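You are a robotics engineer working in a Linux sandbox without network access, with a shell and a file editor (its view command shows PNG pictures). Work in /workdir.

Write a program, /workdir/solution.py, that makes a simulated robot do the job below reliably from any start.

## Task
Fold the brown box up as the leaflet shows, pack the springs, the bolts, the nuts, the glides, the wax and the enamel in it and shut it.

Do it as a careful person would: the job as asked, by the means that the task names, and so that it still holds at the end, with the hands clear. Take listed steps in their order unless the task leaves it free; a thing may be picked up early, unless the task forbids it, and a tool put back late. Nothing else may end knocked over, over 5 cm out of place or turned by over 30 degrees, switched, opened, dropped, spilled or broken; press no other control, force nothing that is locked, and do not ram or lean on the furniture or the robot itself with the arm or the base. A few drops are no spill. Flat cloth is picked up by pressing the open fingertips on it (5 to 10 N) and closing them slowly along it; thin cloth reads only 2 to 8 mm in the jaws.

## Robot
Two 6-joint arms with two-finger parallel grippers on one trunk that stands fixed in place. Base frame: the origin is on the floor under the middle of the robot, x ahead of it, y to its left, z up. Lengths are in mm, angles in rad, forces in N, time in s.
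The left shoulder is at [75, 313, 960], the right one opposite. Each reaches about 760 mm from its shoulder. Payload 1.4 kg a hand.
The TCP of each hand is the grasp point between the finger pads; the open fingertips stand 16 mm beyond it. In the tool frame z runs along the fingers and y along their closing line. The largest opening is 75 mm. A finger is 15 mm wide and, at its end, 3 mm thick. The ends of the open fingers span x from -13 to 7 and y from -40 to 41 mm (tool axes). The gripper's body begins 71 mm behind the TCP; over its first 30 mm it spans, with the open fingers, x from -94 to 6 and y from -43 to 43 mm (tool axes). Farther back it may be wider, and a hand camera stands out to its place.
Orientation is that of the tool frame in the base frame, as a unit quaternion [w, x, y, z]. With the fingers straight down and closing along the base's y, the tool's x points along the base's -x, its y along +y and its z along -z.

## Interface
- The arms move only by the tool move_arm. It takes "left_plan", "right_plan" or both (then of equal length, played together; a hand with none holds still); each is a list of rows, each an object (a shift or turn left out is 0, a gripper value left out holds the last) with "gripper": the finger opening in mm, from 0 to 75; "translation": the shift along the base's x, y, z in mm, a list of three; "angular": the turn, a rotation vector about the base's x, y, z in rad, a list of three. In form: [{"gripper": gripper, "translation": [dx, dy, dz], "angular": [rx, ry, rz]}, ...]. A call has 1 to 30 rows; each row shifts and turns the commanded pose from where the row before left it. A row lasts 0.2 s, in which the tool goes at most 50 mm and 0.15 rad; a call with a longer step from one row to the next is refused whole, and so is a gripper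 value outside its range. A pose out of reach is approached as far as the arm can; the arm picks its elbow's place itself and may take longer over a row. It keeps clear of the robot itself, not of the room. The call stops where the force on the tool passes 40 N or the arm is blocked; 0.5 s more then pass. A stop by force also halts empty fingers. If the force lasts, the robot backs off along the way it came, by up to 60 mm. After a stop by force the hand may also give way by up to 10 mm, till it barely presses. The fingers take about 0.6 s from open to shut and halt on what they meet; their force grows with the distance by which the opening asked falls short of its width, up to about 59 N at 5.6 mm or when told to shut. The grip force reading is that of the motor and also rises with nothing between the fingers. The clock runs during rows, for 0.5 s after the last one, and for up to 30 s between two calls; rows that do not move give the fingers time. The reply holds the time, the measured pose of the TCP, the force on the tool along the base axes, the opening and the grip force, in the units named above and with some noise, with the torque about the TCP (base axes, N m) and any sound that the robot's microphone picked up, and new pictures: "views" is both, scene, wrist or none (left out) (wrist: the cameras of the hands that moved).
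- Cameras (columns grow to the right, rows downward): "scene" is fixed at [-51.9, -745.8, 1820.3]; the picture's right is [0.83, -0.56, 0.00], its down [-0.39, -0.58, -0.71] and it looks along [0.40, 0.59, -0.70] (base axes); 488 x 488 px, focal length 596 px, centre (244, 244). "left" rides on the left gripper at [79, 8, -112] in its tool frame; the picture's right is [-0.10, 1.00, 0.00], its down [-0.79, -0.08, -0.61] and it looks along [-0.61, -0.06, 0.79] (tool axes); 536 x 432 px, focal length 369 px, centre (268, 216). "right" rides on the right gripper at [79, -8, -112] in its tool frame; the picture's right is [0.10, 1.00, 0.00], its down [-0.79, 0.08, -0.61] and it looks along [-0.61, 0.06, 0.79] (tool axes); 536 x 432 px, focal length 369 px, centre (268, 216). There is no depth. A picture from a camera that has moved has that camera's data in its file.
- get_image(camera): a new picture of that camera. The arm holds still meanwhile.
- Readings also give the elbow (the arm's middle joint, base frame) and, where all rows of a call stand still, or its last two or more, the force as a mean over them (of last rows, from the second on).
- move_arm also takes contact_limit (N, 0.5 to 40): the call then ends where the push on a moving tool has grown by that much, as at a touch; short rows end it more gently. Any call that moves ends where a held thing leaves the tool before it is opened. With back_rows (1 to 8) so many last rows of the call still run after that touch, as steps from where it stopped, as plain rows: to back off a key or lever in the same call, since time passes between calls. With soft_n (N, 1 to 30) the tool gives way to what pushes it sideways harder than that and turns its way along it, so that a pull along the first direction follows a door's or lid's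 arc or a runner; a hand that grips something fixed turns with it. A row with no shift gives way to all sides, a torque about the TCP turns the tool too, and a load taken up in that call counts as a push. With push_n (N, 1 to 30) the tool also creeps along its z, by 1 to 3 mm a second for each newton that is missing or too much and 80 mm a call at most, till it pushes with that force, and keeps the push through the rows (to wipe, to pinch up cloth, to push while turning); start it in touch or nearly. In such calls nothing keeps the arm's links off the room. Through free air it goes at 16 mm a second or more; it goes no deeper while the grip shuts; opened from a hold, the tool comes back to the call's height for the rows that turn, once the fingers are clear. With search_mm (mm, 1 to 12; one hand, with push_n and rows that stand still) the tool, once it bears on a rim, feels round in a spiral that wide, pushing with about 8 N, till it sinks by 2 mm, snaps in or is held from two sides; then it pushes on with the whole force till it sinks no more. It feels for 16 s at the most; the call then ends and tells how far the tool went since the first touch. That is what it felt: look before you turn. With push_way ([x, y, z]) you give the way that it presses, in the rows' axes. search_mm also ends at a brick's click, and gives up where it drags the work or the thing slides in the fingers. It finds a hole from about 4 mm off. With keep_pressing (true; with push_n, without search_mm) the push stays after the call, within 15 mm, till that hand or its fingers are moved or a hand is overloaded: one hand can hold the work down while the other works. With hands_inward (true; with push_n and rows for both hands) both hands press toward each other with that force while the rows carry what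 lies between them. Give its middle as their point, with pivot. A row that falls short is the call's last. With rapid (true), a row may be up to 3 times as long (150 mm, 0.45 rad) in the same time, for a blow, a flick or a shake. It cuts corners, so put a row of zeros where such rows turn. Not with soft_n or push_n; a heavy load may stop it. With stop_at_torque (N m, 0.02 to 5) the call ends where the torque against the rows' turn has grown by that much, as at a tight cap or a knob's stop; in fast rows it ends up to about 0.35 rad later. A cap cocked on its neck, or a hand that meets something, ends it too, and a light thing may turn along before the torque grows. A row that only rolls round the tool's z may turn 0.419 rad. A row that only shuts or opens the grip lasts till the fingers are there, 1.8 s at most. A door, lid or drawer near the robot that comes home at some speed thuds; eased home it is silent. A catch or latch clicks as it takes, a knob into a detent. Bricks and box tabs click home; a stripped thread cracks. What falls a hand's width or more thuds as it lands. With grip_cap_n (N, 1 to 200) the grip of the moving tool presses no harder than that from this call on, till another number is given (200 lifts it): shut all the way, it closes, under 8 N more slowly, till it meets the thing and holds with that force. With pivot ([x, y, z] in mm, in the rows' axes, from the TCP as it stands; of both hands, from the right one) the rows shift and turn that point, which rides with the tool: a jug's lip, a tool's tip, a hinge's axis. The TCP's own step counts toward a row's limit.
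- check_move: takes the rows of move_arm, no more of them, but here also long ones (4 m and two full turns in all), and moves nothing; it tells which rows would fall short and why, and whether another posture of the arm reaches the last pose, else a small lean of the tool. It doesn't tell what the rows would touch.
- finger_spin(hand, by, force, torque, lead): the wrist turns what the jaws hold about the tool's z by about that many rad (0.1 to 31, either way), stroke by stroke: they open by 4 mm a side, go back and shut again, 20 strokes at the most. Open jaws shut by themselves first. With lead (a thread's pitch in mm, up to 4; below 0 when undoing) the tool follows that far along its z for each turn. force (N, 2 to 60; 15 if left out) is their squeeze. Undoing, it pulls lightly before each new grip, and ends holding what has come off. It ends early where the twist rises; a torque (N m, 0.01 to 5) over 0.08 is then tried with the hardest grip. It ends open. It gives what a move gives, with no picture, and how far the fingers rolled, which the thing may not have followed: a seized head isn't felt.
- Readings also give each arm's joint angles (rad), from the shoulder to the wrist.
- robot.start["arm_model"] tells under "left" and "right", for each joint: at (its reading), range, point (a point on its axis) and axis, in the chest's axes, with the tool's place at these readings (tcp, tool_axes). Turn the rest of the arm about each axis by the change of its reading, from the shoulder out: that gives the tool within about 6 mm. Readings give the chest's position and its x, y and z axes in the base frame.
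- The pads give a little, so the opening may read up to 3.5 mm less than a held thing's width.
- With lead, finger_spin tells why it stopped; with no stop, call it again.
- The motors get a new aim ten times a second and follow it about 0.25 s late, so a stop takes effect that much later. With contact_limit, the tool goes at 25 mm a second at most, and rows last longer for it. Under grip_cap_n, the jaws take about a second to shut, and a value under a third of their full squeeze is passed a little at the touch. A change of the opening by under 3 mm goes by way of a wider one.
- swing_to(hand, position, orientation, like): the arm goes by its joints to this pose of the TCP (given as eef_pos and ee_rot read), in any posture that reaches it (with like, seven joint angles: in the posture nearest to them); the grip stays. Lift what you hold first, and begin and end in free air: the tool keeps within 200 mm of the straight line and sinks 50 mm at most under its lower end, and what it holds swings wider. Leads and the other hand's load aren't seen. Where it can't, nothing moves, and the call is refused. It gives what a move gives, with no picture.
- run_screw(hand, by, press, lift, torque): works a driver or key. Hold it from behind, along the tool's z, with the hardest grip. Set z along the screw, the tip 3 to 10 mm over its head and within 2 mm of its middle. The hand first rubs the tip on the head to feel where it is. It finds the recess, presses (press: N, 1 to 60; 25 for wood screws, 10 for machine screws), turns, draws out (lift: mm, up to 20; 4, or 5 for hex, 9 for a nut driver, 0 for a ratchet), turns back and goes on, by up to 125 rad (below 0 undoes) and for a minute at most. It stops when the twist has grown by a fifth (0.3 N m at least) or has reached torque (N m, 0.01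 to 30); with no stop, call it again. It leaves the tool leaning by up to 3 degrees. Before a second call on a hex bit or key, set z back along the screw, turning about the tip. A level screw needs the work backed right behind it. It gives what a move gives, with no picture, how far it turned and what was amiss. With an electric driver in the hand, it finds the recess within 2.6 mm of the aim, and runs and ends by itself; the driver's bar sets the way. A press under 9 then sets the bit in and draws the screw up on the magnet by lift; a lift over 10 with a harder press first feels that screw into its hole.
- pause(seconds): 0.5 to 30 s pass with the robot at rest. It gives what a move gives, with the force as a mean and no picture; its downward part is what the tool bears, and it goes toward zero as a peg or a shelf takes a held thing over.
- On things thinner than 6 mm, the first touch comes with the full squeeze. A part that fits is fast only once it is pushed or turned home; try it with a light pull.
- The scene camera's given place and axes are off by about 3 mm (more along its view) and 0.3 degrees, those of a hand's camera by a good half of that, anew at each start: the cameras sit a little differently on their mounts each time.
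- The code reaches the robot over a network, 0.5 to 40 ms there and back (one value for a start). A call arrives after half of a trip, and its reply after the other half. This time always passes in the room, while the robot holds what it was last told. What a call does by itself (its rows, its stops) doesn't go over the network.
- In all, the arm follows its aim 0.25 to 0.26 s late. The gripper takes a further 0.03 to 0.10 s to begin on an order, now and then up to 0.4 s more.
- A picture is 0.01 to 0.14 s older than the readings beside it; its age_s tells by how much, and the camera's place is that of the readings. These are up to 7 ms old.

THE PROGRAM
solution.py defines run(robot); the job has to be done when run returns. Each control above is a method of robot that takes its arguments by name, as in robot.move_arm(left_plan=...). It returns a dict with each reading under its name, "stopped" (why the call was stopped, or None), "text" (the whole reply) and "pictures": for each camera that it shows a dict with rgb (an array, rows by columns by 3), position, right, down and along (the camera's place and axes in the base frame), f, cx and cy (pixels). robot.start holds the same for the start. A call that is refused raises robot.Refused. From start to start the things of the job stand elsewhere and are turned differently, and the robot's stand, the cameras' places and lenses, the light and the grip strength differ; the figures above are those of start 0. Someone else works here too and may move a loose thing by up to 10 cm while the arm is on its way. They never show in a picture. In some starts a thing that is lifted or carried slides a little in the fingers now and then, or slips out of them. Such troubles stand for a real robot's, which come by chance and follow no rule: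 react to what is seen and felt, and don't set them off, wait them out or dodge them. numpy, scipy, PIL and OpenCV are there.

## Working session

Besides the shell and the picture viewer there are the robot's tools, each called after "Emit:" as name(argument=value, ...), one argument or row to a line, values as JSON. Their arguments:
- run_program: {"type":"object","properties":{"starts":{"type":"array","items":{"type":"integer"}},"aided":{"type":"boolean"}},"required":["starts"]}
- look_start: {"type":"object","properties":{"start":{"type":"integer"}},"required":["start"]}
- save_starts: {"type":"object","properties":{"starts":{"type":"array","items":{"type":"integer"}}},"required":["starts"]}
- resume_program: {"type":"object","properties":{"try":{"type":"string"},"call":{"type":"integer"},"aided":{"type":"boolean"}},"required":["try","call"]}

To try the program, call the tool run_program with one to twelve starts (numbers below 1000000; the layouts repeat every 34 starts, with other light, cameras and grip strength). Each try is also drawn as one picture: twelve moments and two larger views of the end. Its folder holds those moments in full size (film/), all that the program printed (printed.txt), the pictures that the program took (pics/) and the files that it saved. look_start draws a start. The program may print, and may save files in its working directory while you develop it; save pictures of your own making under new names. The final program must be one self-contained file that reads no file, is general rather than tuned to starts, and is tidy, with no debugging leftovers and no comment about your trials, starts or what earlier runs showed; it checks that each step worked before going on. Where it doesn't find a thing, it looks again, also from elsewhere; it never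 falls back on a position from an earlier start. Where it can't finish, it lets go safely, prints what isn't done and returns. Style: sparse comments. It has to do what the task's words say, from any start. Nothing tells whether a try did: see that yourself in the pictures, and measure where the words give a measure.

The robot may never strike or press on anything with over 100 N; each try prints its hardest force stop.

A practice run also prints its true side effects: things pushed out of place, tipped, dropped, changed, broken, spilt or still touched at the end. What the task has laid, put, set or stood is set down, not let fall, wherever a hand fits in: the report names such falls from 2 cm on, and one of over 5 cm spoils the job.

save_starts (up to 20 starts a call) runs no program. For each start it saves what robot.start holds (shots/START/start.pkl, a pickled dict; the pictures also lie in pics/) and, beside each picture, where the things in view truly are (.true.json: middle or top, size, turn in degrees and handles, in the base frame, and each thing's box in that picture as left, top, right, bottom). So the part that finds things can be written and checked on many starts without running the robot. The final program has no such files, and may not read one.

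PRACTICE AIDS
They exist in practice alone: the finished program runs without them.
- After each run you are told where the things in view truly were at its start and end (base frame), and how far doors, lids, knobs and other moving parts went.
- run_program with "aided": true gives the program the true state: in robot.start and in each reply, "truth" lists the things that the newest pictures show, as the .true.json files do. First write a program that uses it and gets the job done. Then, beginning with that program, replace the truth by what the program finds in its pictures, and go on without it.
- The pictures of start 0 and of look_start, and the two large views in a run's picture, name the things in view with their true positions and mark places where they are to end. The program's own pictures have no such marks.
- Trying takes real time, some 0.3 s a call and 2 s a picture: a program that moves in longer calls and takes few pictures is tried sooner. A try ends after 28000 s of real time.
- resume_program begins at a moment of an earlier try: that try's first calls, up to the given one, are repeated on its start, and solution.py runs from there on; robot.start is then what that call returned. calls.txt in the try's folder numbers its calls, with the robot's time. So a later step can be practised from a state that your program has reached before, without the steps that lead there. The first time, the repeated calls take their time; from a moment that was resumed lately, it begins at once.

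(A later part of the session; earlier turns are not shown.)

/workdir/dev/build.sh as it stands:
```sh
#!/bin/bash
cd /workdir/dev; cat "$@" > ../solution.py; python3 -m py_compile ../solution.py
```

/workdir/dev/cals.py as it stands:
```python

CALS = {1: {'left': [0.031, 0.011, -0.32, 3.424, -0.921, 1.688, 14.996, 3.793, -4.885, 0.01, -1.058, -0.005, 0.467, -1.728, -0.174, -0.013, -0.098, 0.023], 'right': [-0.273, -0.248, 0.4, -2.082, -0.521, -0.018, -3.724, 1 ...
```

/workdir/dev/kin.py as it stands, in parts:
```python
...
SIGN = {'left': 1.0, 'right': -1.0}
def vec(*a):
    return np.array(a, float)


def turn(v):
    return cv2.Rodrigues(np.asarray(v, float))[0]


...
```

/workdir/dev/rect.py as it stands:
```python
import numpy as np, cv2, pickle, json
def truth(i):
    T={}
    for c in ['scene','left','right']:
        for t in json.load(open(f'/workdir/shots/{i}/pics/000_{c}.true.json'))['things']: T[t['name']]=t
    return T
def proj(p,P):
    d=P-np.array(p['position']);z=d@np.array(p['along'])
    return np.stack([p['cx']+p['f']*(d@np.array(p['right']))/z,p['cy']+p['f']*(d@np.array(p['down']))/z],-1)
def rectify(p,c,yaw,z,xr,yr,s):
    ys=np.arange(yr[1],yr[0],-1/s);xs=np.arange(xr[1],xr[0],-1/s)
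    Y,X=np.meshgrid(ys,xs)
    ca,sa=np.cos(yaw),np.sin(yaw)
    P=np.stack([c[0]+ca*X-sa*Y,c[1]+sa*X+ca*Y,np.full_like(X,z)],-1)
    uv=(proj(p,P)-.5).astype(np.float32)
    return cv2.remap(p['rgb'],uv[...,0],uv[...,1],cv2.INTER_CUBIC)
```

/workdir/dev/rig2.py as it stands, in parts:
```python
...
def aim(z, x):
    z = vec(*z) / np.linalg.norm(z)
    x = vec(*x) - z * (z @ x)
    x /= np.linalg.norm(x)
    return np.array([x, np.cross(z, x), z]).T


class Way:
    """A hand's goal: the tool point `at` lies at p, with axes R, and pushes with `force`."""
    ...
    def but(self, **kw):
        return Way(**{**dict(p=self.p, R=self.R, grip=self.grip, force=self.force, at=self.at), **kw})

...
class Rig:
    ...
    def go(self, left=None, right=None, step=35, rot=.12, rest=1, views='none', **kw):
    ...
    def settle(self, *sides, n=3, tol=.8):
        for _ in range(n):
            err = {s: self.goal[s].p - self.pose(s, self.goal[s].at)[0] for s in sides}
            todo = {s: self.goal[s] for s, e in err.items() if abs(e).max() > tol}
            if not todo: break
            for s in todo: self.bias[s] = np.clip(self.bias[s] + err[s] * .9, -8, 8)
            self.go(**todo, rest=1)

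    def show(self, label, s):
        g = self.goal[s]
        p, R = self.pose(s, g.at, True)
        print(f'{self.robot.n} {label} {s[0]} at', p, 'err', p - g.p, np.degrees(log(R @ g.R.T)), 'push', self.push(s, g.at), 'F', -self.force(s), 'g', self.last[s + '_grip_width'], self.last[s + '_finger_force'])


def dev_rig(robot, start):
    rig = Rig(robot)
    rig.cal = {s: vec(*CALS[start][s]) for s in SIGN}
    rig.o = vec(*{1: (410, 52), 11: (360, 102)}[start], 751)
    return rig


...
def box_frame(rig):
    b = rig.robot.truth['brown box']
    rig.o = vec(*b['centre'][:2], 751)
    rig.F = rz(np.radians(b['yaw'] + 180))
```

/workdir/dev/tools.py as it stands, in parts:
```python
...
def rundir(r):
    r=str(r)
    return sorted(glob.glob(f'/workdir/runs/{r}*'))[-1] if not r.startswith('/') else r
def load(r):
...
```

Emit:
run_program(
  starts=[1],
  aided=true,
)

```text
start 1: the program ran to its end; ended at 66 s after 38 calls; force stops 0; side effects: none; picture: runs/012_start1/film.png
truly, at the start (base frame, mm): brown box middle [410.0, 52.0, 752.0], turned -180.0 degrees; springs middle [481.0, 409.0, 758.0], turned 53.0 degrees; brown box inside top [410.0, 50.0, 754.0], turned -180.0 degrees; bolts middle [496.0, 303.0, 761.0], turned -168.0 degrees; nuts middle [306.0, 376.0, 760.0], turned -105.0 degrees; glides middle [439.0, -501.0, 750.0], turned 39.0 degrees; wax middle [327.0, -497.0, 749.0], turned 58.0 degrees; enamel middle [229.0, -350.0, 756.0], turned 42.0 degrees; brown box right side middle [282.0, 52.0, 752.0], turned to 0.0 degrees (shut 90.0, open 0.0); brown box right front ear middle [282.0, 174.0, 752.0], turned to -0.0 degrees (shut 90.0, open 0.0); brown box right back ear middle [282.0, -71.0, 752.0], turned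 to 0.0 degrees (shut 90.0, open 0.0); brown box front wall middle [410.0, 175.0, 752.0], turned to -0.0 degrees (shut 90.0, open 0.0); brown box lid flap middle [410.0, -303.0, 752.0], turned to 0.0 degrees (shut 90.0, open 0.0); brown box wall top middle [410.0, 205.0, 752.0], turned to 0.0 degrees (shut 90.0, open 0.0); brown box inner wall middle [410.0, 234.0, 752.0], turned to 0.0 degrees (shut 90.0, open 0.0); packing board middle [410.0, -30.0, 745.0], turned -90.0 degrees
truly, at the end (base frame, mm): brown box middle [406.0, 52.0, 752.0], turned -179.0 degrees; springs middle [481.0, 409.0, 758.0], turned 53.0 degrees; brown box inside top [406.0, 50.0, 754.0], turned -179.0 degrees; bolts middle [496.0, 303.0, 761.0], turned -168.0 degrees; nuts middle [306.0, 376.0, 760.0], turned -105.0 degrees; glides middle [439.0, -501.0, 750.0], turned 39.0 degrees; wax middle [327.0, -497.0, 749.0], turned 58.0 degrees; enamel middle [229.0, -350.0, 756.0], turned 42.0 degrees; brown box left front ear middle [533.0, 176.0, 753.0], turned to 0.1 degrees (shut 90.0, open 0.0); brown box left side middle [534.0, 54.0, 752.0], turned to 0.0 degrees (shut 90.0, open 0.0); brown box front wall middle [405.0, 175.0, 753.0], turned to 0.1 degrees (shut 90.0, open 0.0); brown box wall top middle [404.0, 205.0, 753.0], turned to -0.0 degrees (shut 90.0, open 0.0); brown box inner wall middle [404.0, 235.0, 753.0], turned to -0.0 degrees (shut 90.0, open 0.0); packing board middle [410.0, -30.0, 745.0], turned -90.0 degrees; brown box left back ear middle [536.0, -69.0, 753.0], turned to 0.0 degrees (shut 90.0, open 0.0); brown box back wall middle [408.0, -71.0, 753.0], turned to 0.0 degrees (shut 90.0, open 0.0)
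truly, parts that move: brown box right side turns from 90 (shut) to 0 (open) degrees: 0 at the start, 0 to 5.8 on the way, 2.8 at the end; brown box right front ear turns from 90 (shut) to 0 (open) degrees: -0 at the start, -0 to -0 on the way, 0 at the end; brown box right back ear turns from 90 (shut) to 0 (open) degrees: 0 at the start, 0 to 0.1 on the way, 0.1 at the end; brown box front wall turns from 90 (shut) to 0 (open) degrees: -0 at the start, -0 to 0.1 on the way, 0.1 at the end; brown box lid flap turns from 90 (shut) to 0 (open) degrees: 0 at the start, 0 to 0 on the way, 0 at the end; brown box wall top turns from 90 (shut) to 0 (open) degrees: 0 at the start, 0 to 0 on the way, -0 at the end; brown box inner wall turns from 90 (shut) to 0 (open) degrees: 0 at the start, 0 to 0 on the way, -0 at the end; brown box back wall turns from 90 (shut) to 0 (open) degrees: -0 at the start, -0 to 0.1 on the way, 0 at the end
-1.3] [0.4 0.2 0.5] push [ -0.1  -0.1 -21.9] F [  1.    1.6 -26.5] g 38.5 0.1
    box [408.0, 52.0, 752.0] y-180.0 t0 right side=4
15 close 12 34 l at [-84.6  32.1   1.9] err [-1.4  2.1 -1.1] [0.2 0.3 0.3] push [  0.   -0.1 -21.8] F [  0.1   1.9 -26.4] g 30.4 0.1
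    box [408.0, 52.0, 752.0] y-180.0 t0 right side=4
16 close 12 26 l at [-83.5  31.    3. ] err [-0.3  1.  -0. ] [0.4 0.  0.3] push [  0.1   0.2 -23.1] F [  0.6   1.4 -25.8] g 23.4 0.1
    box [407.0, 52.0, 752.0] y-180.0 t0 right side=4
17 close 12 19.9 l at [-84.1  31.5   2.3] err [-0.9  1.5 -0.7] [0.2 0.2 0.2] push [  0.1   0.1 -22.8] F [  1.    1.  -26.6] g 16.1 0.0
    box [407.0, 52.0, 752.0] y-180.0 t0 right side=4
    box [407.0, 52.0, 752.0] y-180.0 t0 right side=3
26 squeeze l at [85.7 59.3  5.7] err [ 2.5 -0.7  2.7] [-0.3 -1.2 -1.1] push [ -0.4  -1.2 -23.3] F [ -1.7  -0.6 -25.4] g 70.5 13.2
27 pass 1 l at [81.5 58.   6. ] err [-1.7 -2.   3. ] [-0.5  0.6 -0.5] push [  0.7  -2.1 -25.3] F [ -1.6  -1.2 -25.4] g 62.8 0.0
    box [406.0, 52.0, 752.0] y-179.0 t0 
    box [406.0, 52.0, 752.0] y-179.0 t0 
30 pass 2 l at [78.5 58.   1.9] err [-4.7 -2.  -1.1] [-0.2  1.2 -0.2] push [  0.5  -0.9 -23. ] F [ -1.5  -1.3 -25.4] g 55.8 0.1
    box [406.0, 52.0, 752.0] y-179.0 t0 right side=3 (np.float64(64.88228989753678), np.float64(0.8157333587101441))
    box [406.0, 52.0, 752.0] y-179.0 t0 
32 close 0 58 l at [84.1 60.   5.3] err [0.9 0.  2.3] [ 0.1 -0.5 -0.3] push [ -0.1  -1.2 -23.3] F [ -0.9  -0.2 -26.3] g 56.6 5.4
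    box [406.0, 52.0, 752.0] y-179.0 t0 
33 close 6 50 l at [83.7 59.1  5.2] err [ 0.5 -0.9  2.2] [-0.4 -0.4 -0.3] push [ -0.2  -1.4 -24. ] F [ -2.5  -1.5 -24.8] g 50.0 0.1
    box [406.0, 52.0, 752.0] y-179.0 t0 
34 close 10 42 l at [81.3 58.6  4.8] err [-1.9 -1.4  1.8] [-0.2 -0.2 -0.5] push [ -0.1  -1.3 -24. ] F [ -2.9  -1.1 -24.6] g 38.1 0.0
    box [406.0, 52.0, 752.0] y-179.0 t0 right side=3
35 close 12 34 l at [83.7 58.1  5.8] err [ 0.5 -1.9  2.8] [-0.2 -0.2 -0.5] push [  0.3  -1.5 -24.1] F [ -3.3  -1.6 -24.6] g 31.2 0.1
    box [406.0, 52.0, 752.0] y-179.0 t0 right side=3
36 close 12 26 l at [82.6 58.4  4.6] err [-0.6 -1.6  1.6] [-0.3 -0.3 -0.6] push [  0.1  -1.2 -23.7] F [ -2.5  -0.4 -24.4] g 22.7 0.1
    box [406.0, 52.0, 752.0] y-179.0 t0 right side=3
37 close 12 19.9 l at [84.4 59.   4.4] err [ 1.2 -1.   1.4] [-0.1 -0.5 -0.4] push [ -0.2  -1.  -23.1] F [ -2.4  -0.4 -25.2] g 20.5 0.1
    box [406.0, 52.0, 752.0] y-179.0 t0 right side=3
    box [406.0, 52.0, 752.0] y-179.0 t0
```

```bash
cd /workdir/dev; head -24 ../runs/012_start1/printed.txt; python3 - <<'E'
from tools import *
L=load('012')
for n,name,kw,o in L[1:9]:
    print(n,o['time'],[(np.round(r.get('translation',0),1).tolist(),np.round(r.get('angular',0),2).tolist(),r.get('gripper')) for r in kw['left_plan']][-6:],o['text'][-300:] if n in(6,7) else '')
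E
```

```text
6 squeeze l at [-82.5  27.2   3.6] err [ 0.7 -2.8  0.6] [-0.7 -0.1 -0.4] push [  0.9   0.6 -24.3] F [ -2.8   2.7 -27.6] g 70.2 11.3
7 pass 1 l at [-81.1  32.1   2. ] err [ 2.1  2.1 -1. ] [ 0.3 -0.5  0.4] push [ -0.2  -0.4 -20.7] F [ -0.3   1.5 -25. ] g 62.8 0.0
    box [408.0, 52.0, 752.0] y-180.0 t0 right side=3
    box [408.0, 52.0, 752.0] y-180.0 t0 right side=3
10 pass 2 l at [-80.7  31.    1.4] err [ 2.5  1.  -1.6] [ 0.4 -0.6  0.6] push [ -0.2  -0.3 -21.7] F [ -0.2   1.7 -25.5] g 56.1 0.1
    box [408.0, 52.0, 752.0] y-180.0 t0 right side=4 (np.float64(64.88228989753678), np.float64(0.8157333587101441))
    box [408.0, 52.0, 752.0] y-180.0 t0 right side=4
12 close 0 58 l at [-88.2  29.6   2.7] err [-5.  -0.4 -0.3] [ 0.4  1.8 -1.2] push [  1.6   0.6 -24.5] F [  3.8   2.3 -28.2] g 69.3 12.2
    box [408.0, 52.0, 752.0] y-180.0 t0 right side=6
13 close 6 50 l at [-84.9  32.1   1.7] err [-1.7  2.1 -1.3] [ 0.2  0.7 -0.2] push [  0.1  -0.2 -21.5] F [  2.4   2.4 -28.5] g 48.9 0.0
    box [408.0, 52.0, 752.0] y-180.0 t0 right side=4
14 close 10 42 l at [-83.8  32.5   1.7] err [-0.6  2.5 -1.3] [0.4 0.2 0.5] push [ -0.1  -0.1 -21.9] F [  1.    1.6 -26.5] g 38.5 0.1
    box [408.0, 52.0, 752.0] y-180.0 t0 right side=4
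15 close 12 34 l at [-84.6  32.1   1.9] err [-1.4  2.1 -1.1] [0.2 0.3 0.3] push [  0.   -0.1 -21.8] F [  0.1   1.9 -26.4] g 30.4 0.1
    box [408.0, 52.0, 752.0] y-180.0 t0 right side=4
16 close 12 26 l at [-83.5  31.    3. ] err [-0.3  1.  -0. ] [0.4 0.  0.3] push [  0.1   0.2 -23.1] F [  0.6   1.4 -25.8] g 23.4 0.1
    box [407.0, 52.0, 752.0] y-180.0 t0 right side=4
17 close 12 19.9 l at [-84.1  31.5   2.3] err [-0.9  1.5 -0.7] [0.2 0.2 0.2] push [  0.1   0.1 -22.8] F [  1.    1.  -26.6] g 16.1 0.0
    box [407.0, 52.0, 752.0] y-180.0 t0 right side=4
    box [407.0, 52.0, 752.0] y-180.0 t0 right side=3
26 squeeze l at [85.7 59.3  5.7] err [ 2.5 -0.7  2.7] [-0.3 -1.2 -1.1] push [ -0.4  -1.2 -23.3] F [ -1.7  -0.6 -25.4] g 70.5 13.2
27 pass 1 l at [81.5 58.   6. ] err [-1.7 -2.   3. ] [-0.5  0.6 -0.5] push [  0.7  -2.1 -25.3] F [ -1.6  -1.2 -25.4] g 62.8 0.0
    box [406.0, 52.0, 752.0] y-179.0 t0 
    box [406.0, 52.0, 752.0] y-179.0 t0 
1 2.2 [([10.3, -2.5, -18.0], [-0.0, -0.01, -0.12], 75.0), ([10.3, -2.5, -18.0], [-0.0, -0.01, -0.12], 75.0), ([10.3, -2.5, -18.0], [-0.0, -0.01, -0.12], 75.0), ([10.3, -2.5, -18.0], [-0.0, -0.01, -0.12], 75.0), ([10.3, -2.5, -18.0], [-0.0, -0.01, -0.12], 75.0), (0, 0, None)] 
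2 4.4 [([-6.0, -0.5, -4.4], [0.0, -0.0, -0.11], 74.5), ([-6.0, -0.5, -4.4], [0.0, -0.0, -0.11], 74.5), ([-6.0, -0.5, -4.4], [0.0, -0.0, -0.11], 74.5), ([-6.0, -0.5, -4.4], [0.0, -0.0, -0.11], 74.5), ([-6.0, -0.5, -4.4], [0.0, -0.0, -0.11], 74.5), (0, 0, None)] 
3 5.8 [([-0.7, -0.2, -23.6], [-0.0, -0.02, 0.0], 74.5), ([-0.7, -0.2, -23.6], [-0.0, -0.02, 0.0], 74.5), ([-0.7, -0.2, -23.6], [-0.0, -0.02, 0.0], 74.5), (0, 0, None)] 
4 6.7 [([0.8, 0.4, -0.8], [0.0, -0.0, 0.0], 74.5), (0, 0, None)] 
5 9.5 [([-3.4, 0.4, -1.6], [-0.0, 0.02, 0.0], 74.5), ([-3.4, 0.4, -1.6], [-0.0, 0.02, 0.0], 74.5), ([-3.4, 0.4, -1.6], [-0.0, 0.02, 0.0], 74.5), ([-3.4, 0.4, -1.6], [-0.0, 0.02, 0.0], 74.5), ([-3.4, 0.4, -1.6], [-0.0, 0.02, 0.0], 74.5), ([-3.4, 0.4, -1.6], [-0.0, 0.02, 0.0], 74.5)] 
6 11.0 [([2.1, -0.1, 0.0], [-0.0, -0.0, -0.0], 63.5), (0, 0, None), (0, 0, None), (0, 0, None), (0, 0, None)] _finger_force: 0.0
right_joint angles: [-0.607, 0.08, 0.0, 1.808, 1.255, 1.58, -0.599]
right_elbow: [96.4, -322.7, 1223.4]
left joints allow a turn about the tool's z of: [0.349, -2.967]
chest position: [-0.3, -0.0, 960.1]
chest axes: [[1.0, 0.0, 0.0002], [0.0, 1.0, 0.0001], [-0.0002, -0.0001, 1.0]]
7 12.9 [([13.2, -3.7, 1.7], [-0.01, 0.06, -0.02], 63.5), ([13.2, -3.7, 1.7], [-0.01, 0.06, -0.02], 63.5), ([13.2, -3.7, 1.7], [-0.01, 0.06, -0.02], 63.5), (0, 0, None)] _finger_force: 0.0
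right_joint angles: [-0.607, 0.08, 0.0, 1.808, 1.255, 1.58, -0.599]
right_elbow: [96.4, -322.7, 1223.4]
left joints allow a turn about the tool's z of: [1.047, -2.967]
chest position: [-0.3, -0.0, 960.1]
chest axes: [[1.0, 0.0, 0.0003], [0.0, 1.0, 0.0001], [-0.0003, -0.0001, 1.0]]
8 14.4 [([-3.4, 0.2, 1.0], [0.0, 0.0, 0.0], 74.5), ([-16.5, 4.7, -2.1], [0.01, -0.08, 0.02], 74.5), ([-16.5, 4.7, -2.1], [0.01, -0.08, 0.02], 74.5), (0, 0, None)] 
```

```bash
cd /workdir/dev; cat > exp4.py <<'E'


UP = vec(0, 0, 1)


def trial(rig, s, hinge, u, L, R0, name, P=22, N=12, rot=.03, resend=False, r0=-2.9, rolls=(4, 10, 16), grip=0):
    robot = rig.robot
    G = 74.5
    a = G - 3 - L
    axis = np.cross(u, UP)
    sd = -np.sign(R0[:, 1] @ u)
    A = vec(*hinge, 3) - a * u

    def way(roll, d, grip=None, force=(0, 0, -P), dz=0):
        return Way(A + dz * UP, turn(axis * np.radians(roll)) @ R0, grip, force, (0, sd * d / 2, 16))
    rig.go(**{s: way(0, G, G, force=None, dz=45)})
    rig.go(**{s: way(r0, G, G, force=None, dz=6)}); rig.settle(s)
    rig.go(**{s: [way(r0, G, force=None), way(r0, G)]}, step=6, rest=0)
    d0 = a + L
    rig.go(**{s: way(r0, d0, grip)}, rest=4, grip_cap_n=N)
    out = [(rig.last[s + '_grip_width'], rig.last[s + '_finger_force'])]
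    for r in rolls:
        rig.go(**{s: way(r, d0 - 1, grip if resend else None)}, rot=rot, rest=0, views='wrist')
        T = {t['name'].replace('brown box ', ''): t for t in robot.last_truth}
        out.append((r, rig.last[s + '_grip_width'], rig.last[s + '_finger_force'], T[name]['now']))
        if rig.last[s + '_grip_width'] < d0 - 9: break
    rig.go(**{s: [way(r, G, G), way(r, G, G), way(0, G, force=None, dz=45)]}, rest=0, views='wrist')
    T = {t['name'].replace('brown box ', ''): t for t in robot.last_truth}
    print(name, dict(P=P, N=N, rot=rot, resend=resend, r0=r0, grip=grip), out, 'rest', T[name]['now'])
    box_frame(rig)


def run(robot):
    rig = dev_rig(robot, 1)
    D = (0, 0, -1)
    rig.go(left=Way((-80, 30, 110), aim(D, (-1, 1, 0)), 75))
    trial(rig, 'left', (-101.6, 30), vec(-1, 0, 0), 53.1, aim(D, (0, 1, 0)), 'right side', rot=.06)
    rig.go(left=Way((0, 60, 110), aim(D, (-1, 0, 0)), 75))
    trial(rig, 'left', (101.6, 60), vec(1, 0, 0), 53.1, aim(D, (0, -1, 0)), 'left side', rot=.03, N=20, P=28)
    rig.go(left=Way((0, 160, 110), aim(D, (-1, 0, 0)), 75))
    trial(rig, 'left', (0, 156.3), vec(0, 1, 0), 50, aim(D, (-1, 0, 0)), 'inner wall', rot=.03, N=8)
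    rig.go(right=Way((-80, -260, 110), aim(D, (-1, -1, 0)), 75))
    trial(rig, 'right', (-97, -260), vec(-1, 0, 0), 45.3, aim(D, (0, -1, 0)), 'right lid wing', rot=.03, r0=-5)
    rig.go(right=Way((0, -260, 110), aim(D, (-1, 0, 0)), 75))
    trial(rig, 'right', (97, -260), vec(1, 0, 0), 45.3, aim(D, (0, -1, 0)), 'left lid wing', rot=.1, N=20, P=28, r0=-5, rolls=(10, 20, 30))
    rig.go(right=Way((0, -300, 110), aim(D, (-1, 0, 0)), 75))
    trial(rig, 'right', (0, -332.5), vec(0, -1, 0), 45.5, aim(D, (-1, 0, 0)), 'lid flap', rot=.03, N=15, rolls=(10, 20, 30))
E
./build.sh kin.py cals.py rig2.py exp4.py harness.py
```

```text
(no output)
```

Emit:
run_program(
  starts=[1],
  aided=true,
)

```text
start 1: the program ran to its end; ended at 104 s after 63 calls; force stops 0; side effects: none; picture: runs/013_start1/film.png
truly, at the start (base frame, mm): brown box middle [410.0, 52.0, 752.0], turned -180.0 degrees; springs middle [481.0, 409.0, 758.0], turned 53.0 degrees; brown box inside top [410.0, 50.0, 754.0], turned -180.0 degrees; bolts middle [496.0, 303.0, 761.0], turned -168.0 degrees; nuts middle [306.0, 376.0, 760.0], turned -105.0 degrees; glides middle [439.0, -501.0, 750.0], turned 39.0 degrees; wax middle [327.0, -497.0, 749.0], turned 58.0 degrees; enamel middle [229.0, -350.0, 756.0], turned 42.0 degrees; brown box right side middle [282.0, 52.0, 752.0], turned to 0.0 degrees (shut 90.0, open 0.0); brown box right front ear middle [282.0, 174.0, 752.0], turned to -0.0 degrees (shut 90.0, open 0.0); brown box right back ear middle [282.0, -71.0, 752.0], turned to 0.0 degrees (shut 90.0, open 0.0); brown box front wall middle [410.0, 175.0, 752.0], turned to -0.0 degrees (shut 90.0, open 0.0); brown box lid flap middle [410.0, -303.0, 752.0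], turned to 0.0 degrees (shut 90.0, open 0.0); brown box wall top middle [410.0, 205.0, 752.0], turned to 0.0 degrees (shut 90.0, open 0.0); brown box inner wall middle [410.0, 234.0, 752.0], turned to 0.0 degrees (shut 90.0, open 0.0); packing board middle [410.0, -30.0, 745.0], turned -90.0 degrees
truly, at the end (base frame, mm): brown box middle [406.0, 54.0, 753.0], turned -180.0 degrees; springs middle [481.0, 409.0, 758.0], turned 53.0 degrees; brown box inside top [406.0, 52.0, 754.0], turned -180.0 degrees; bolts middle [496.0, 303.0, 761.0], turned -168.0 degrees; nuts middle [306.0, 376.0, 760.0], turned -105.0 degrees; enamel middle [229.0, -350.0, 756.0], turned 42.0 degrees; brown box lid flap middle [408.0, -299.0, 760.0], turned to 19.9 degrees (shut 90.0, open 0.0); brown box inner wall middle [405.0, 237.0, 753.0], turned to -0.6 degrees (shut 90.0, open 0.0); brown box wall top middle [406.0, 207.0, 753.0], turned to 0.7 degrees (shut 90.0, open 0.0); brown box front wall middle [406.0, 177.0, 752.0], turned to -0.0 degrees (shut 90.0, open 0.0); brown box lid middle [408.0, -187.0, 752.0], turned to 0.0 degrees (shut 90.0, open 0.0); brown box left front ear middle [534.0, 177.0, 755.0], turned to 0.0 degrees (shut 90.0, open 0.0); brown box right front ear middle [278.0, 176.0, 755.0], turned to 0.0 degrees (shut 90.0, open 0.0); brown box left lid wing middle [525.0, -190.0, 754.0], turned to 3.3 degrees (shut 90.0, open 0.0); brown box right lid wing middle [290.0, -191.0, 753.0], turned to 0.6 degrees (shut 90.0, open 0.0); brown box left side middle [534.0, 55.0, 755.0], turned to 5.3 degrees (shut 90.0, open 0.0)
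truly, parts that move: brown box right side turns from 90 (shut) to 0 (open) degrees: 0 at the start, 0 to 24.8 on the way, 5.6 at the end; brown box right front ear turns from 90 (shut) to 0 (open) degrees: -0 at the start, -0 to -0 on the way, 0 at the end; brown box right back ear turns from 90 (shut) to 0 (open) degrees: 0 at the start, 0 to 0 on the way, 0 at the end; brown box front wall turns from 90 (shut) to 0 (open) degrees: -0 at the start, -0.1 to 0.1 on the way, -0 at the end; brown box lid flap turns from 90 (shut) to 0 (open) degrees: 0 at the start, 0 to 48.5 on the way, 19.9 at the end; brown box wall top turns from 90 (shut) to 0 (open) degrees: 0 at the start, 0 to 12.5 on the way, 0.7 at the end; brown box inner wall turns from 90 (shut) to 0 (open) degrees: 0 at the start, -0.6 to 11.9 on the way, -0.6 at the end; brown box back wall turns from 90 (shut) to 0 (open) degrees: -0 at the start, -0.1 to 0.1 on the way, -0 at the end
right side {'P': 22, 'N': 12, 'rot': 0.06, 'resend': False, 'r0': -2.9, 'grip': 0} [(69.7, 11.3), (4, 69.4, 10.0, 8.5), (10, 68.6, 14.8, 16.8), (16, 67.9, 9.8, 24.8)] rest 5.6
left side {'P': 28, 'N': 20, 'rot': 0.03, 'resend': False, 'r0': -2.9, 'grip': 0} [(68.2, 17.4), (4, 67.9, 19.1, 9.1), (10, 67.2, 16.3, 16.5), (16, 46.0, 0.1, 5.3)] rest 5.3
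inner wall {'P': 22, 'N': 8, 'rot': 0.03, 'resend': False, 'r0': -2.9, 'grip': 0} [(72.0, 5.3), (4, 71.7, 8.8, 3.9), (10, 71.1, 6.3, 7.7), (16, 70.0, 9.2, 11.9)] rest -0.6
right lid wing {'P': 22, 'N': 12, 'rot': 0.03, 'resend': False, 'r0': -5, 'grip': 0} [(55.1, 4.6), (4, 54.1, 11.2, 10.8)] rest 0.7
left lid wing {'P': 28, 'N': 20, 'rot': 0.1, 'resend': False, 'r0': -5, 'grip': 0} [(56.8, 18.1), (10, 55.8, 17.3, 18.8)] rest 3.2
lid flap {'P': 22, 'N': 15, 'rot': 0.03, 'resend': False, 'r0': -2.9, 'grip': 0} [(70.1, 11.4), (10, 68.7, 11.8, 18.6), (20, 66.4, 12.4, 34.7), (30, 59.9, 7.0, 48.5)] rest 19.9
```

```bash
cd /workdir/dev; cat > exp5.py <<'E'


UP = vec(0, 0, 1)


def trial(rig, s, hinge, u, L, R0, name, P=24, N=12):
    robot = rig.robot
    G = 74.5
    a = G - 3 - L
    axis = np.cross(u, UP)
    sd = -np.sign(R0[:, 1] @ u)
    A = vec(*hinge, 3) - a * u
    r0 = -2.7

    def way(roll, d, grip=None, force=(0, 0, -P), dz=0):
        return Way(A + dz * UP, turn(axis * np.radians(roll)) @ R0, grip, force, (0, sd * d / 2, 16))

    def say(label):
        T = {t['name'].replace('brown box ', ''): t for t in robot.last_truth}
        print(robot.n, label, rig.last[s + '_grip_width'], rig.last[s + '_finger_force'], '->', T[name]['now'], T.get('brown box', {}).get('centre'))
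    rig.go(**{s: way(0, G, G, force=None, dz=45)})
    rig.go(**{s: way(r0, G, G, force=None, dz=6)}); rig.settle(s)
    rig.go(**{s: [way(r0, G, force=None), way(r0, G)]}, step=6, rest=0)
    d0 = a + L
    for k, (rr, dd) in enumerate(((20, 67), (30, 58), (30, 45))):
        rig.go(**{s: way(r0, d0 - 3 * k, 0)}, rest=4, grip_cap_n=N)
        rig.go(**{s: way(rr, dd)}, rot=.06, rest=0, views='wrist'); say(f'pass {k}')
        if k < 2:
            rig.go(**{s: [way(rr, G, G), way(r0, G, G)]}, rest=0, views='wrist'); say('rest')
    for rr in (10, 25, 45, 45):
        rig.go(**{s: way(rr, a + 1, 0)}, rot=.06, rest=3, views='wrist'); say(f'close {rr}')
        if rr == 45 and k > 2: robot.pause(seconds=15)
        k += rr == 45
        rig.go(**{s: [way(rr, 50, 50), way(0, G, G)]}, rest=2, views='wrist'); say('rest')
    rig.go(**{s: [way(0, G, force=None), way(0, G, force=None, dz=70)]}, rest=0, views='wrist'); say('up')
    robot.pause(seconds=20)
    rig.go(**{s: way(0, G, force=None, dz=70)}, rest=0, views='wrist'); say('later')
    box_frame(rig)


def run(robot):
    rig = dev_rig(robot, 1)
    D = (0, 0, -1)
    rig.go(right=Way((0, -300, 110), aim(D, (-1, 0, 0)), 75))
    trial(rig, 'right', (0, -332.5), vec(0, -1, 0), 45.5, aim(D, (-1, 0, 0)), 'lid flap')
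    rig.go(left=Way((-80, 30, 110), aim(D, (-1, 1, 0)), 75))
    trial(rig, 'left', (-101.6, 30), vec(-1, 0, 0), 53.1, aim(D, (0, 1, 0)), 'right side')
E
./build.sh kin.py cals.py rig2.py exp5.py harness.py
```

```text
(no output)
```

Emit:
run_program(
  starts=[1],
  aided=true,
)

```text
start 1: the program ran to its end; ended at 148 s after 50 calls; force stops 10, the hardest at 80 N; side effects: none; picture: runs/014_start1/film.png
truly, at the start (base frame, mm): brown box middle [410.0, 52.0, 752.0], turned -180.0 degrees; springs middle [481.0, 409.0, 758.0], turned 53.0 degrees; brown box inside top [410.0, 50.0, 754.0], turned -180.0 degrees; bolts middle [496.0, 303.0, 761.0], turned -168.0 degrees; nuts middle [306.0, 376.0, 760.0], turned -105.0 degrees; glides middle [439.0, -501.0, 750.0], turned 39.0 degrees; wax middle [327.0, -497.0, 749.0], turned 58.0 degrees; enamel middle [229.0, -350.0, 756.0], turned 42.0 degrees; brown box right side middle [282.0, 52.0, 752.0], turned to 0.0 degrees (shut 90.0, open 0.0); brown box right front ear middle [282.0, 174.0, 752.0], turned to -0.0 degrees (shut 90.0, open 0.0); brown box right back ear middle [282.0, -71.0, 752.0], turned to 0.0 degrees (shut 90.0, open 0.0); brown box front wall middle [410.0, 175.0, 752.0], turned to -0.0 degrees (shut 90.0, open 0.0); brown box lid flap middle [410.0, -303.0, 752.0], turned to 0.0 degrees (shut 90.0, open 0.0); brown box wall top middle [410.0, 205.0, 752.0], turned to 0.0 degrees (shut 90.0, open 0.0); brown box inner wall middle [410.0, 234.0, 752.0], turned to 0.0 degrees (shut 90.0, open 0.0); packing board middle [410.0, -30.0, 745.0], turned -90.0 degrees
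truly, at the end (base frame, mm): brown box middle [406.0, 54.0, 752.0], turned -178.0 degrees; springs middle [481.0, 409.0, 758.0], turned 53.0 degrees; brown box inside top [406.0, 52.0, 754.0], turned -178.0 degrees; bolts middle [496.0, 303.0, 761.0], turned -168.0 degrees; nuts middle [306.0, 376.0, 760.0], turned -105.0 degrees; enamel middle [229.0, -350.0, 756.0], turned 42.0 degrees; brown box lid flap middle [421.0, -282.0, 774.0], turned to 82.2 degrees (shut 90.0, open 0.0); brown box right side middle [279.0, 48.0, 759.0], turned to 15.1 degrees (shut 90.0, open 0.0); brown box right front ear middle [274.0, 171.0, 759.0], turned to -0.1 degrees (shut 90.0, open 0.0); brown box lid middle [417.0, -187.0, 752.0], turned to 0.0 degrees (shut 90.0, open 0.0); brown box right lid wing middle [299.0, -196.0, 753.0], turned to 0.5 degrees (shut 90.0, open 0.0); brown box front wall middle [401.0, 177.0, 753.0], turned to 0.3 degrees (shut 90.0, open 0.0); brown box right back ear middle [284.0, -74.0, 759.0], turned to 0.2 degrees (shut 90.0, open 0.0); brown box wall top middle [400.0, 207.0, 753.0], turned to -0.0 degrees (shut 90.0, open 0.0); brown box left lid wing middle [534.0, -186.0, 753.0], turned to 0.2 degrees (shut 90.0, open 0.0); packing board middle [410.0, -30.0, 745.0], turned -90.0 degrees
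truly, parts that move: brown box right side turns from 90 (shut) to 0 (open) degrees: 0 at the start, 0 to 45.5 on the way, 15.1 at the end; brown box right front ear turns from 90 (shut) to 0 (open) degrees: -0 at the start, -0.1 to -0 on the way, -0.1 at the end; brown box right back ear turns from 90 (shut) to 0 (open) degrees: 0 at the start, 0 to 0.2 on the way, 0.2 at the end; brown box front wall turns from 90 (shut) to 0 (open) degrees: -0 at the start, -0 to 0.3 on the way, 0.3 at the end; brown box lid flap turns from 90 (shut) to 0 (open) degrees: 0 at the start, 0 to 140.7 on the way, 82.2 at the end; brown box wall top turns from 90 (shut) to 0 (open) degrees: 0 at the start, -0.1 to 0 on the way, -0 at the end; brown box inner wall turns from 90 (shut) to 0 (open) degrees: 0 at the start, 0 to 0 on the way, 0 at the end; brown box lid turns from 90 (shut) to 0 (open) degrees: 0 at the start, -0.2 to 0.1 on the way, 0 at the end
d in row 4 (right hand): the force on the tool passed its limit at 50 N (the readings are from after the stop); the commanded pose is now the measured one []
22 rest 73.4 0.1 -> 82.7 [409.0, 53.0, 752.0]
23 up 74.1 0.0 -> 82.7 [409.0, 51.0, 753.0]
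25 later 74.1 0.0 -> 82.7 [409.0, 51.0, 753.0]
32 pass 0 50.4 0.1 -> 5.6 [407.0, 51.0, 752.0]
33 rest 74.7 1.1 -> 5.6 [406.0, 51.0, 752.0]
35 pass 1 58.9 6.2 -> 45.5 [409.0, 51.0, 752.0]
36 rest 74.6 0.0 -> 19.9 [410.0, 50.0, 752.0]
  STOP stopped in row 4 (left hand): the force on the tool passed its limit at 40 N (the readings are from after the stop); the commanded pose is now the measured one []
38 pass 2 57.5 0.5 -> 26.7 [410.0, 51.0, 752.0]
39 close 10 54.6 7.9 -> 23.4 [410.0, 51.0, 752.0]
  STOP stopped in row 3 (left hand): the force on the tool passed its limit at 45 N (the readings are from after the stop); the commanded pose is now the measured one []
40 rest 73.6 0.1 -> 21.2 [410.0, 51.0, 752.0]
41 close 25 23.9 0.0 -> 21.1 [410.0, 51.0, 752.0]
  STOP stopped in row 4 (left hand): the force on the tool passed its limit at 48 N (the readings are from after the stop); the commanded pose is now the measured one []
42 rest 73.7 0.1 -> 21.1 [410.0, 51.0, 752.0]
  REACH left [-83.2  30.    3. ] [ 35.5  73.9  53.4  71.8  69.6 -69.7] -0.03
  STOP stopped in row 6 (left hand): the force on the tool passed its limit at 80 N (the readings are from after the stop); the commanded pose is now the measured one []
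43 close 45 46.5 0.1 -> 20.6 [431.0, 40.0, 753.0]
  REACH left [-83.2  30.    3. ] [ 36.3  69.8  59.1  71.2  68.6 -68.9] -0.0
  STOP stopped in row 5 (left hand): the force on the tool passed its limit at 78 N (the readings are from after the stop); the commanded pose is now the measured one []
44 rest 63.4 0.0 -> 20.5 [413.0, 50.0, 752.0]
  REACH left [-83.2  30.    3. ] [ 35.5  73.9  53.4  71.8  69.6 -69.7] -0.03
  STOP stopped in row 4 (left hand): the force on the tool passed its limit at 50 N (the readings are from after the stop); the commanded pose is now the measured one []
45 close 45 46.6 0.0 -> 20.4 [429.0, 40.0, 752.0]
  REACH left [-83.2  30.    3. ] [ 36.3  69.8  59.1  71.2  68.6 -68.9] -0.0
  STOP stopped in row 5 (left hand): the force on the tool passed its limit at 69 N (the readings are from after the stop); the commanded pose is now the measured one []
47 rest 68.3 0.0 -> 20.2 [434.0, 37.0, 752.0]
48 up 47.2 0.0 -> 15.1 [406.0, 54.0, 752.0]
50 later 47.2 0.0 -> 15.1 [406.0, 54.0, 752.0]
```

```bash
cd /workdir/dev; head -24 ../runs/014_start1/printed.txt | cut -c1-130; python3 - <<'E'
from tools import *
L=load('014')
for n,name,kw,o in L[1:]:
    s='right' if 'right_plan' in kw else 'left'
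    if 5<n<14 or 29<n<40: print(n,o['time'],o[s+'_contact_force'],o.get(s+'_mean force'),len(kw.get(s+'_plan',[])))
E
```

```text
7 pass 0 35.3 0.0 -> 6.4 [410.0, 50.0, 753.0]
8 rest 74.0 0.0 -> 6.4 [410.0, 49.0, 753.0]
10 pass 1 60.6 7.5 -> 59.2 [410.0, 49.0, 753.0]
11 rest 74.4 0.1 -> 25.5 [410.0, 49.0, 752.0]
13 pass 2 47.0 0.0 -> 86.5 [410.0, 49.0, 752.0]
14 close 10 24.6 8.4 -> 103.6 [410.0, 49.0, 752.0]
15 rest 74.1 0.0 -> 54.6 [410.0, 49.0, 752.0]
16 close 25 36.3 0.1 -> 99.4 [410.0, 49.0, 752.0]
17 rest 73.8 0.1 -> 55.0 [410.0, 49.0, 752.0]
  STOP stopped in row 4 (right hand): the force on the tool passed its limit at 48 N (the readings are from after the stop); the c
18 close 45 62.8 0.1 -> 55.0 [410.0, 49.0, 752.0]
  STOP stopped in row 4 (right hand): the force on the tool passed its limit at 43 N (the readings are from after the stop); the c
19 rest 54.5 1.5 -> 70.5 [409.0, 48.0, 753.0]
20 close 45 41.5 10.7 -> 88.2 [409.0, 53.0, 753.0]
  STOP stopped in row 4 (right hand): the force on the tool passed its limit at 50 N (the readings are from after the stop); the c
22 rest 73.4 0.1 -> 82.7 [409.0, 53.0, 752.0]
23 up 74.1 0.0 -> 82.7 [409.0, 51.0, 753.0]
25 later 74.1 0.0 -> 82.7 [409.0, 51.0, 753.0]
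32 pass 0 50.4 0.1 -> 5.6 [407.0, 51.0, 752.0]
33 rest 74.7 1.1 -> 5.6 [406.0, 51.0, 752.0]
35 pass 1 58.9 6.2 -> 45.5 [409.0, 51.0, 752.0]
36 rest 74.6 0.0 -> 19.9 [410.0, 50.0, 752.0]
  STOP stopped in row 4 (left hand): the force on the tool passed its limit at 40 N (the readings are from after the stop); the co
38 pass 2 57.5 0.5 -> 26.7 [410.0, 51.0, 752.0]
6 9.6 [0.3, -0.2, 31.7] [-0.12, 0.48, 31.22] 5
7 12.4 [-0.5, 2.9, 26.7] None 5
8 13.8 [0.1, 0.1, 30.0] None 4
9 15.4 [-0.5, -3.2, 31.7] [-0.71, -2.44, 31.18] 5
10 17.3 [-1.7, 0.2, 32.6] None 6
11 18.9 [0.5, -0.4, 29.9] None 5
12 20.4 [-0.6, -3.1, 31.7] [-0.28, -2.55, 31.34] 5
13 22.2 [0.0, -0.9, 31.7] None 6
30 83.7 [3.0, -2.7, 28.0] None 8
31 85.2 [3.0, -2.4, 28.1] [2.57, -1.99, 27.7] 5
32 87.2 [1.1, -0.9, 25.2] None 4
33 88.4 [0.9, -0.6, 27.8] None 3
34 89.9 [-0.3, -0.8, 26.7] [-0.09, -0.16, 26.52] 5
35 92.1 [-0.1, -3.1, 24.3] None 6
36 93.5 [-0.1, -1.3, 28.4] None 4
37 95.1 [0.8, -2.8, 28.2] [-0.57, -1.75, 27.93] 5
38 96.4 [-0.6, -4.4, 17.7] None 5
39 98.0 [-4.4, -6.3, 39.5] [-5.08, -5.19, 37.5] 5
```

```bash
cd /workdir/dev
python3 - <<'E'
from tools import *
from rect import truth
for i in range(20):
    T=truth(i);b=T.get('brown box')
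    if not b: print(i,'none');continue
    c=np.array(b['centre'][:2]);y=np.radians(b['yaw']+180);R=np.array([[np.cos(y),-np.sin(y)],[np.sin(y),np.cos(y)]])
    print(i,c,round((b['yaw']+360)%360-180),' '.join(f"{n[:2]}{np.round(R.T@(np.array(T[n]['centre'][:2])-c)).astype(int).tolist()}t{T[n]['tilt']}".replace(' ','') for n in ('springs','bolts','nuts','glides','wax','enamel') if n in T))
E
```

```text
0 [489. 143.] 0 sp[151,361]t10 bo[20,263]t0 nu[-136,354]t23 gl[146,-488]t0 wa[91,-504]t0 en[193,-408]t85
1 [410.  52.] 0 sp[71,357]t10 bo[86,251]t0 nu[-104,324]t0 gl[29,-553]t0 wa[-83,-549]t0 en[-181,-402]t29
2 [460. 152.] 0 sp[-34,345]t0 bo[145,363]t13 nu[-166,227]t0 gl[-165,-471]t0 wa[98,-555]t0 en[-66,-499]t0
3 [501.  48.] -1 sp[131,320]t0 bo[-115,382]t11 nu[-188,-8]t20 gl[-141,-461]t0 wa[-58,-524]t22 en[25,-440]t0
4 [410.  52.] 0 sp[59,342]t0 bo[-157,368]t13 nu[-160,202]t0 gl[139,-463]t0 wa[-28,-556]t0 en[-145,-443]t0
5 [448. 120.] -1 sp[110,353]t11 bo[-16,373]t12 nu[-149,346]t0 gl[180,-378]t16 wa[-2,-523]t25 en[-147,-467]t0
6 [448. 172.] 1 sp[120,341]t0 bo[-159,271]t0 nu[-142,343]t0 gl[166,-372]t0 wa[-15,-415]t0 en[-130,-568]t0
7 [360.  38.] 0 sp[164,342]t0 bo[9,369]t13 nu[-177,210]t24 gl[-73,-407]t0 wa[-118,-535]t0 en[-4,-472]t0
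8 [410.  14.] 0 sp[66,309]t0 bo[-140,231]t0 nu[134,371]t0 wa[-137,-365]t0 en[12,-520]t38
9 [510.  47.] 0 sp[138,288]t0 bo[-145,220]t0 nu[-18,348]t0 gl[109,-504]t0 wa[-35,-418]t0 en[-181,-326]t25
10 [410.  52.] 0 sp[189,277]t9 bo[-165,368]t24 nu[59,249]t0 gl[166,-391]t0 wa[125,-519]t32 en[-73,-495]t0
11 [360. 102.] 0 sp[135,361]t11 bo[-47,366]t14 nu[47,261]t0 gl[159,-502]t0 wa[-109,-553]t0 en[-10,-499]t0
12 [503.  51.] 0 sp[-52,316]t0 bo[110,359]t20 nu[-151,362]t30 gl[-102,-443]t0 wa[12,-525]t22 en[-93,-524]t28
13 [460. 102.] 0 sp[70,378]t7 bo[-59,365]t13 nu[-167,222]t0 gl[30,-471]t0 wa[-86,-543]t0 en[-184,-256]t25
14 [449. 136.] 0 sp[183,318]t16 bo[-105,380]t18 nu[-17,260]t0 gl[26,-585]t0 wa[-66,-420]t0 en[115,-579]t0
15 [460. 102.] 0 sp[80,332]t0 bo[-164,342]t0 nu[-131,199]t0 gl[168,-370]t0 wa[43,-446]t0 en[-182,-374]t27
16 [410.  52.] 0 sp[-26,364]t15 bo[-127,290]t0 nu[132,345]t0 gl[104,-443]t0 wa[-152,-537]t0 en[-178,-425]t37
17 [360. 152.] 0 sp[182,297]t10 bo[-25,380]t11 nu[37,367]t15 gl[-158,-396]t0 wa[20,-448]t0 en[50,-546]t0
18 [497. 150.] 2 sp[154,317]t0 bo[-47,384]t0 nu[-148,332]t0 gl[154,-520]t37 wa[-91,-442]t0 en[-100,-535]t0
19 [461.  96.] 0 sp[141,330]t0 bo[167,210]t0 nu[-166,269]t0 gl[45,-417]t0 wa[-166,-387]t0 en[147,-470]t0
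```

```bash
cd /workdir/dev; cat > harness.py <<'E'


import pickle as _pk


class _Logged:
    def __init__(self, robot):
        self._r = robot
        self.start = robot.start
        self.Refused = robot.Refused
        self._f = open('log.pkl', 'wb')
        self.n = 0
        self.truth = {}
        if STATE: self.n, self.truth = STATE['n'], STATE['truth']
        self._note('start', {}, robot.start)

    def _note(self, name, kw, out):
        o = dict(out)
        o['pictures'] = {c: {**{k: v for k, v in p.items() if k != 'rgb'}, 'png': cv2.imencode('.png', p['rgb'])[1]}
                         for c, p in out.get('pictures', {}).items()}
        self.last_truth = out.get('truth', []) or []
        for t in self.last_truth:
            self.truth[t['name'].replace('brown box ', '')] = t
        _pk.dump((self.n, name, kw, o), self._f)
        self._f.flush()
        for k in out:
            if 'sound' in k or 'heard' in k: print('   HEARD', self.n, k, out[k])

    def mark(self, label, **data):
        _pk.dump((self.n, 'mark', dict(label=label, **data), {}), self._f)
        self._f.flush()

    def __getattr__(self, name):
        fn = getattr(self._r, name)

        def call(**kw):
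            out = fn(**kw)
            self.n += 1
            self._note(name, kw, out)
            return out
        return call


def checkpoint(rig, label):
    rig.robot.mark(label, state=dict(n=rig.robot.n, truth=rig.robot.truth, label=label, rig={k: v for k, v in rig.__dict__.items() if k not in ('robot', 'last', 'goal')}))
    print('== checkpoint', label, rig.robot.n)


def stages(rig, *steps):
    names = [f.__name__ for f in steps]
    if STATE: rig.__dict__.update(STATE['rig'])
    for f in steps[names.index(STATE['label']) + 1 if STATE else 0:]:
        f(rig)
        checkpoint(rig, f.__name__)


_run = run


def run(robot):
    np.set_printoptions(precision=1, suppress=True, linewidth=200)
    _run(_Logged(robot))
E
cat > state.py <<'E'
STATE = None
E
cat > mkstate.py <<'E'
from tools import *
import base64
if len(sys.argv)<3: open('state.py','w').write('\nSTATE = None\n')
else:
    st=[kw['state'] for n,name,kw,o in load(sys.argv[1]) if name=='mark' and kw['label']==sys.argv[2]][-1]
    open('state.py','w').write(f'\nimport pickle, base64\nSTATE = pickle.loads(base64.b64decode({base64.b64encode(pickle.dumps(st))!r}))\n');print('resume',rundir(sys.argv[1]),st['n'])
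E
cat > fold1.py <<'E'


UP = vec(0, 0, 1)
D = (0, 0, -1)
K_CREASE = 0.5 / 185


def say(rig, label, *names):
    T = {t['name'].replace('brown box ', ''): t for t in rig.robot.last_truth}
    print(rig.robot.n, label, ' '.join(f"{n}={T[n]['now'] if n in T else '?'}" for n in names), T.get('brown box', {}).get('centre', ''), T.get('brown box', {}).get('yaw', ''))


def moment(deg, width):
    return K_CREASE * width * np.radians(min(deg, .34 * deg + 13))


def raise_flap(rig, s, hinge, u, L, R0, name, P=20, N=12, passes=3):
    G = 74.5
    a = G - 3 - L
    axis = np.cross(u, UP)
    sd = -np.sign(R0[:, 1] @ u)
    A = vec(*hinge, 3) - a * u
    r0 = -2.7

    def way(roll, d, grip=None, force=(0, 0, -P), dz=0):
        return Way(A + dz * UP, turn(axis * np.radians(roll)) @ R0, grip, force, (0, sd * d / 2, 16))

    def go(w, **kw):
        rig.go(**{s: w}, **{'rot': .07, 'rest': 0, **kw})
    go(way(0, G, G, force=None, dz=70), rot=.12)
    go(way(r0, G, G, force=None, dz=6), rest=1); rig.settle(s)
    go([way(r0, G, force=None), way(r0, G)], step=6)
    d0 = a + L
    for k, (rr, dd) in enumerate(((16, 68), (28, 61))):
        go(way(r0, d0 - 1, 0), rest=4, grip_cap_n=N)
        go(way(rr, dd), rot=.06, views='wrist'); say(rig, f"pass {k} g {rig.last[s + '_grip_width']}", name)
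        go([way(rr, G, G), way(r0, G, G)], views='wrist'); say(rig, 'rest', name)
    if passes > 2:
        go(way(r0, d0 - 4, 0), rest=4)
        go([way(12, 62), way(24, 52), way(24, 40), way(20, a + 6), way(15, a + 1)], rest=4, step=8, views='wrist'); say(rig, f"close g {rig.last[s + '_grip_width']}", name)
        go([way(10, 40, 40), way(5, 58, 58), way(0, G, G)], step=6)
    go([way(0, G, force=None), way(0, G, force=None, dz=75)], step=20, views='wrist'); say(rig, 'up', name)
    box_frame(rig)


def near_side(rig):
    rig.go(left=Way((-80, 30, 110), aim(D, (-1, 1, 0)), 75))
    raise_flap(rig, 'left', (-101.6, 30), vec(-1, 0, 0), 53.1, aim(D, (0, 1, 0)), 'right side')


def far_side(rig):
    rig.go(left=Way((0, 60, 110), aim(D, (-1, 0, 0)), 75))
    raise_flap(rig, 'left', (101.6, 60), vec(1, 0, 0), 53.1, aim(D, (0, -1, 0)), 'left side')


def over_sides(rig):
    Y = 10
    R = dict(left=aim((0, -.15, -1), (0, -1, 0)), right=aim((0, .25, -1), (0, -1, 0)))
    U = dict(left=vec(1, 0, 0), right=vec(-1, 0, 0))

    def at(s, u, z, f=None):
        return Way(vec(0, Y, z) + U[s] * (101.6 + u), R[s], 0, f)

    def arc(s, deg, r=39):
        t = np.radians(deg)
        e, n = U[s] * np.cos(t) + UP * np.sin(t), -U[s] * np.sin(t) + UP * np.cos(t)
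        return Way(vec(0, Y, 1.5) + U[s] * 101.6 + e * r - n * 3.2, R[s], 0, n * moment(deg, 185) / r * 1000)
    both = lambda f: {s: f(s) for s in SIGN}
    rig.go(right=Way((-150, -150, 130), aim(D, (-1, -1, 0)), 0), grip_cap_n=200)
    rig.go(**both(lambda s: at(s, 48, 80)))
    rig.go(**both(lambda s: at(s, 48, 35))); rig.settle(*SIGN)
    rig.go(**both(lambda s: [at(s, 32, 35), at(s, 18, 37, -U[s] * 3), arc(s, 90)]), step=8, views='wrist'); say(rig, '90', 'right side', 'left side')
    for s in SIGN: rig.show('', s)
    for d in (120, 150):
        rig.go(**both(lambda s: [arc(s, d - 15), arc(s, d)]), step=8, views='wrist'); say(rig, d, 'right side', 'left side')
        for s in SIGN: rig.show('', s)
    rig.go(**both(lambda s: [arc(s, d).but(force=arc(s, d).force * (d - 85) / 65) for d in (130, 110, 90)] + [at(s, 15, 42), at(s, 15, 90)]), step=15, views='both'); say(rig, 'off', 'right side', 'left side')
    box_frame(rig)


def run(robot):
    rig = dev_rig(robot, 1)
    stages(rig, near_side, far_side, over_sides)
E
python3 mkstate.py; ./build.sh kin.py cals.py state.py rig2.py fold1.py harness.py
```

```text
(no output)
```

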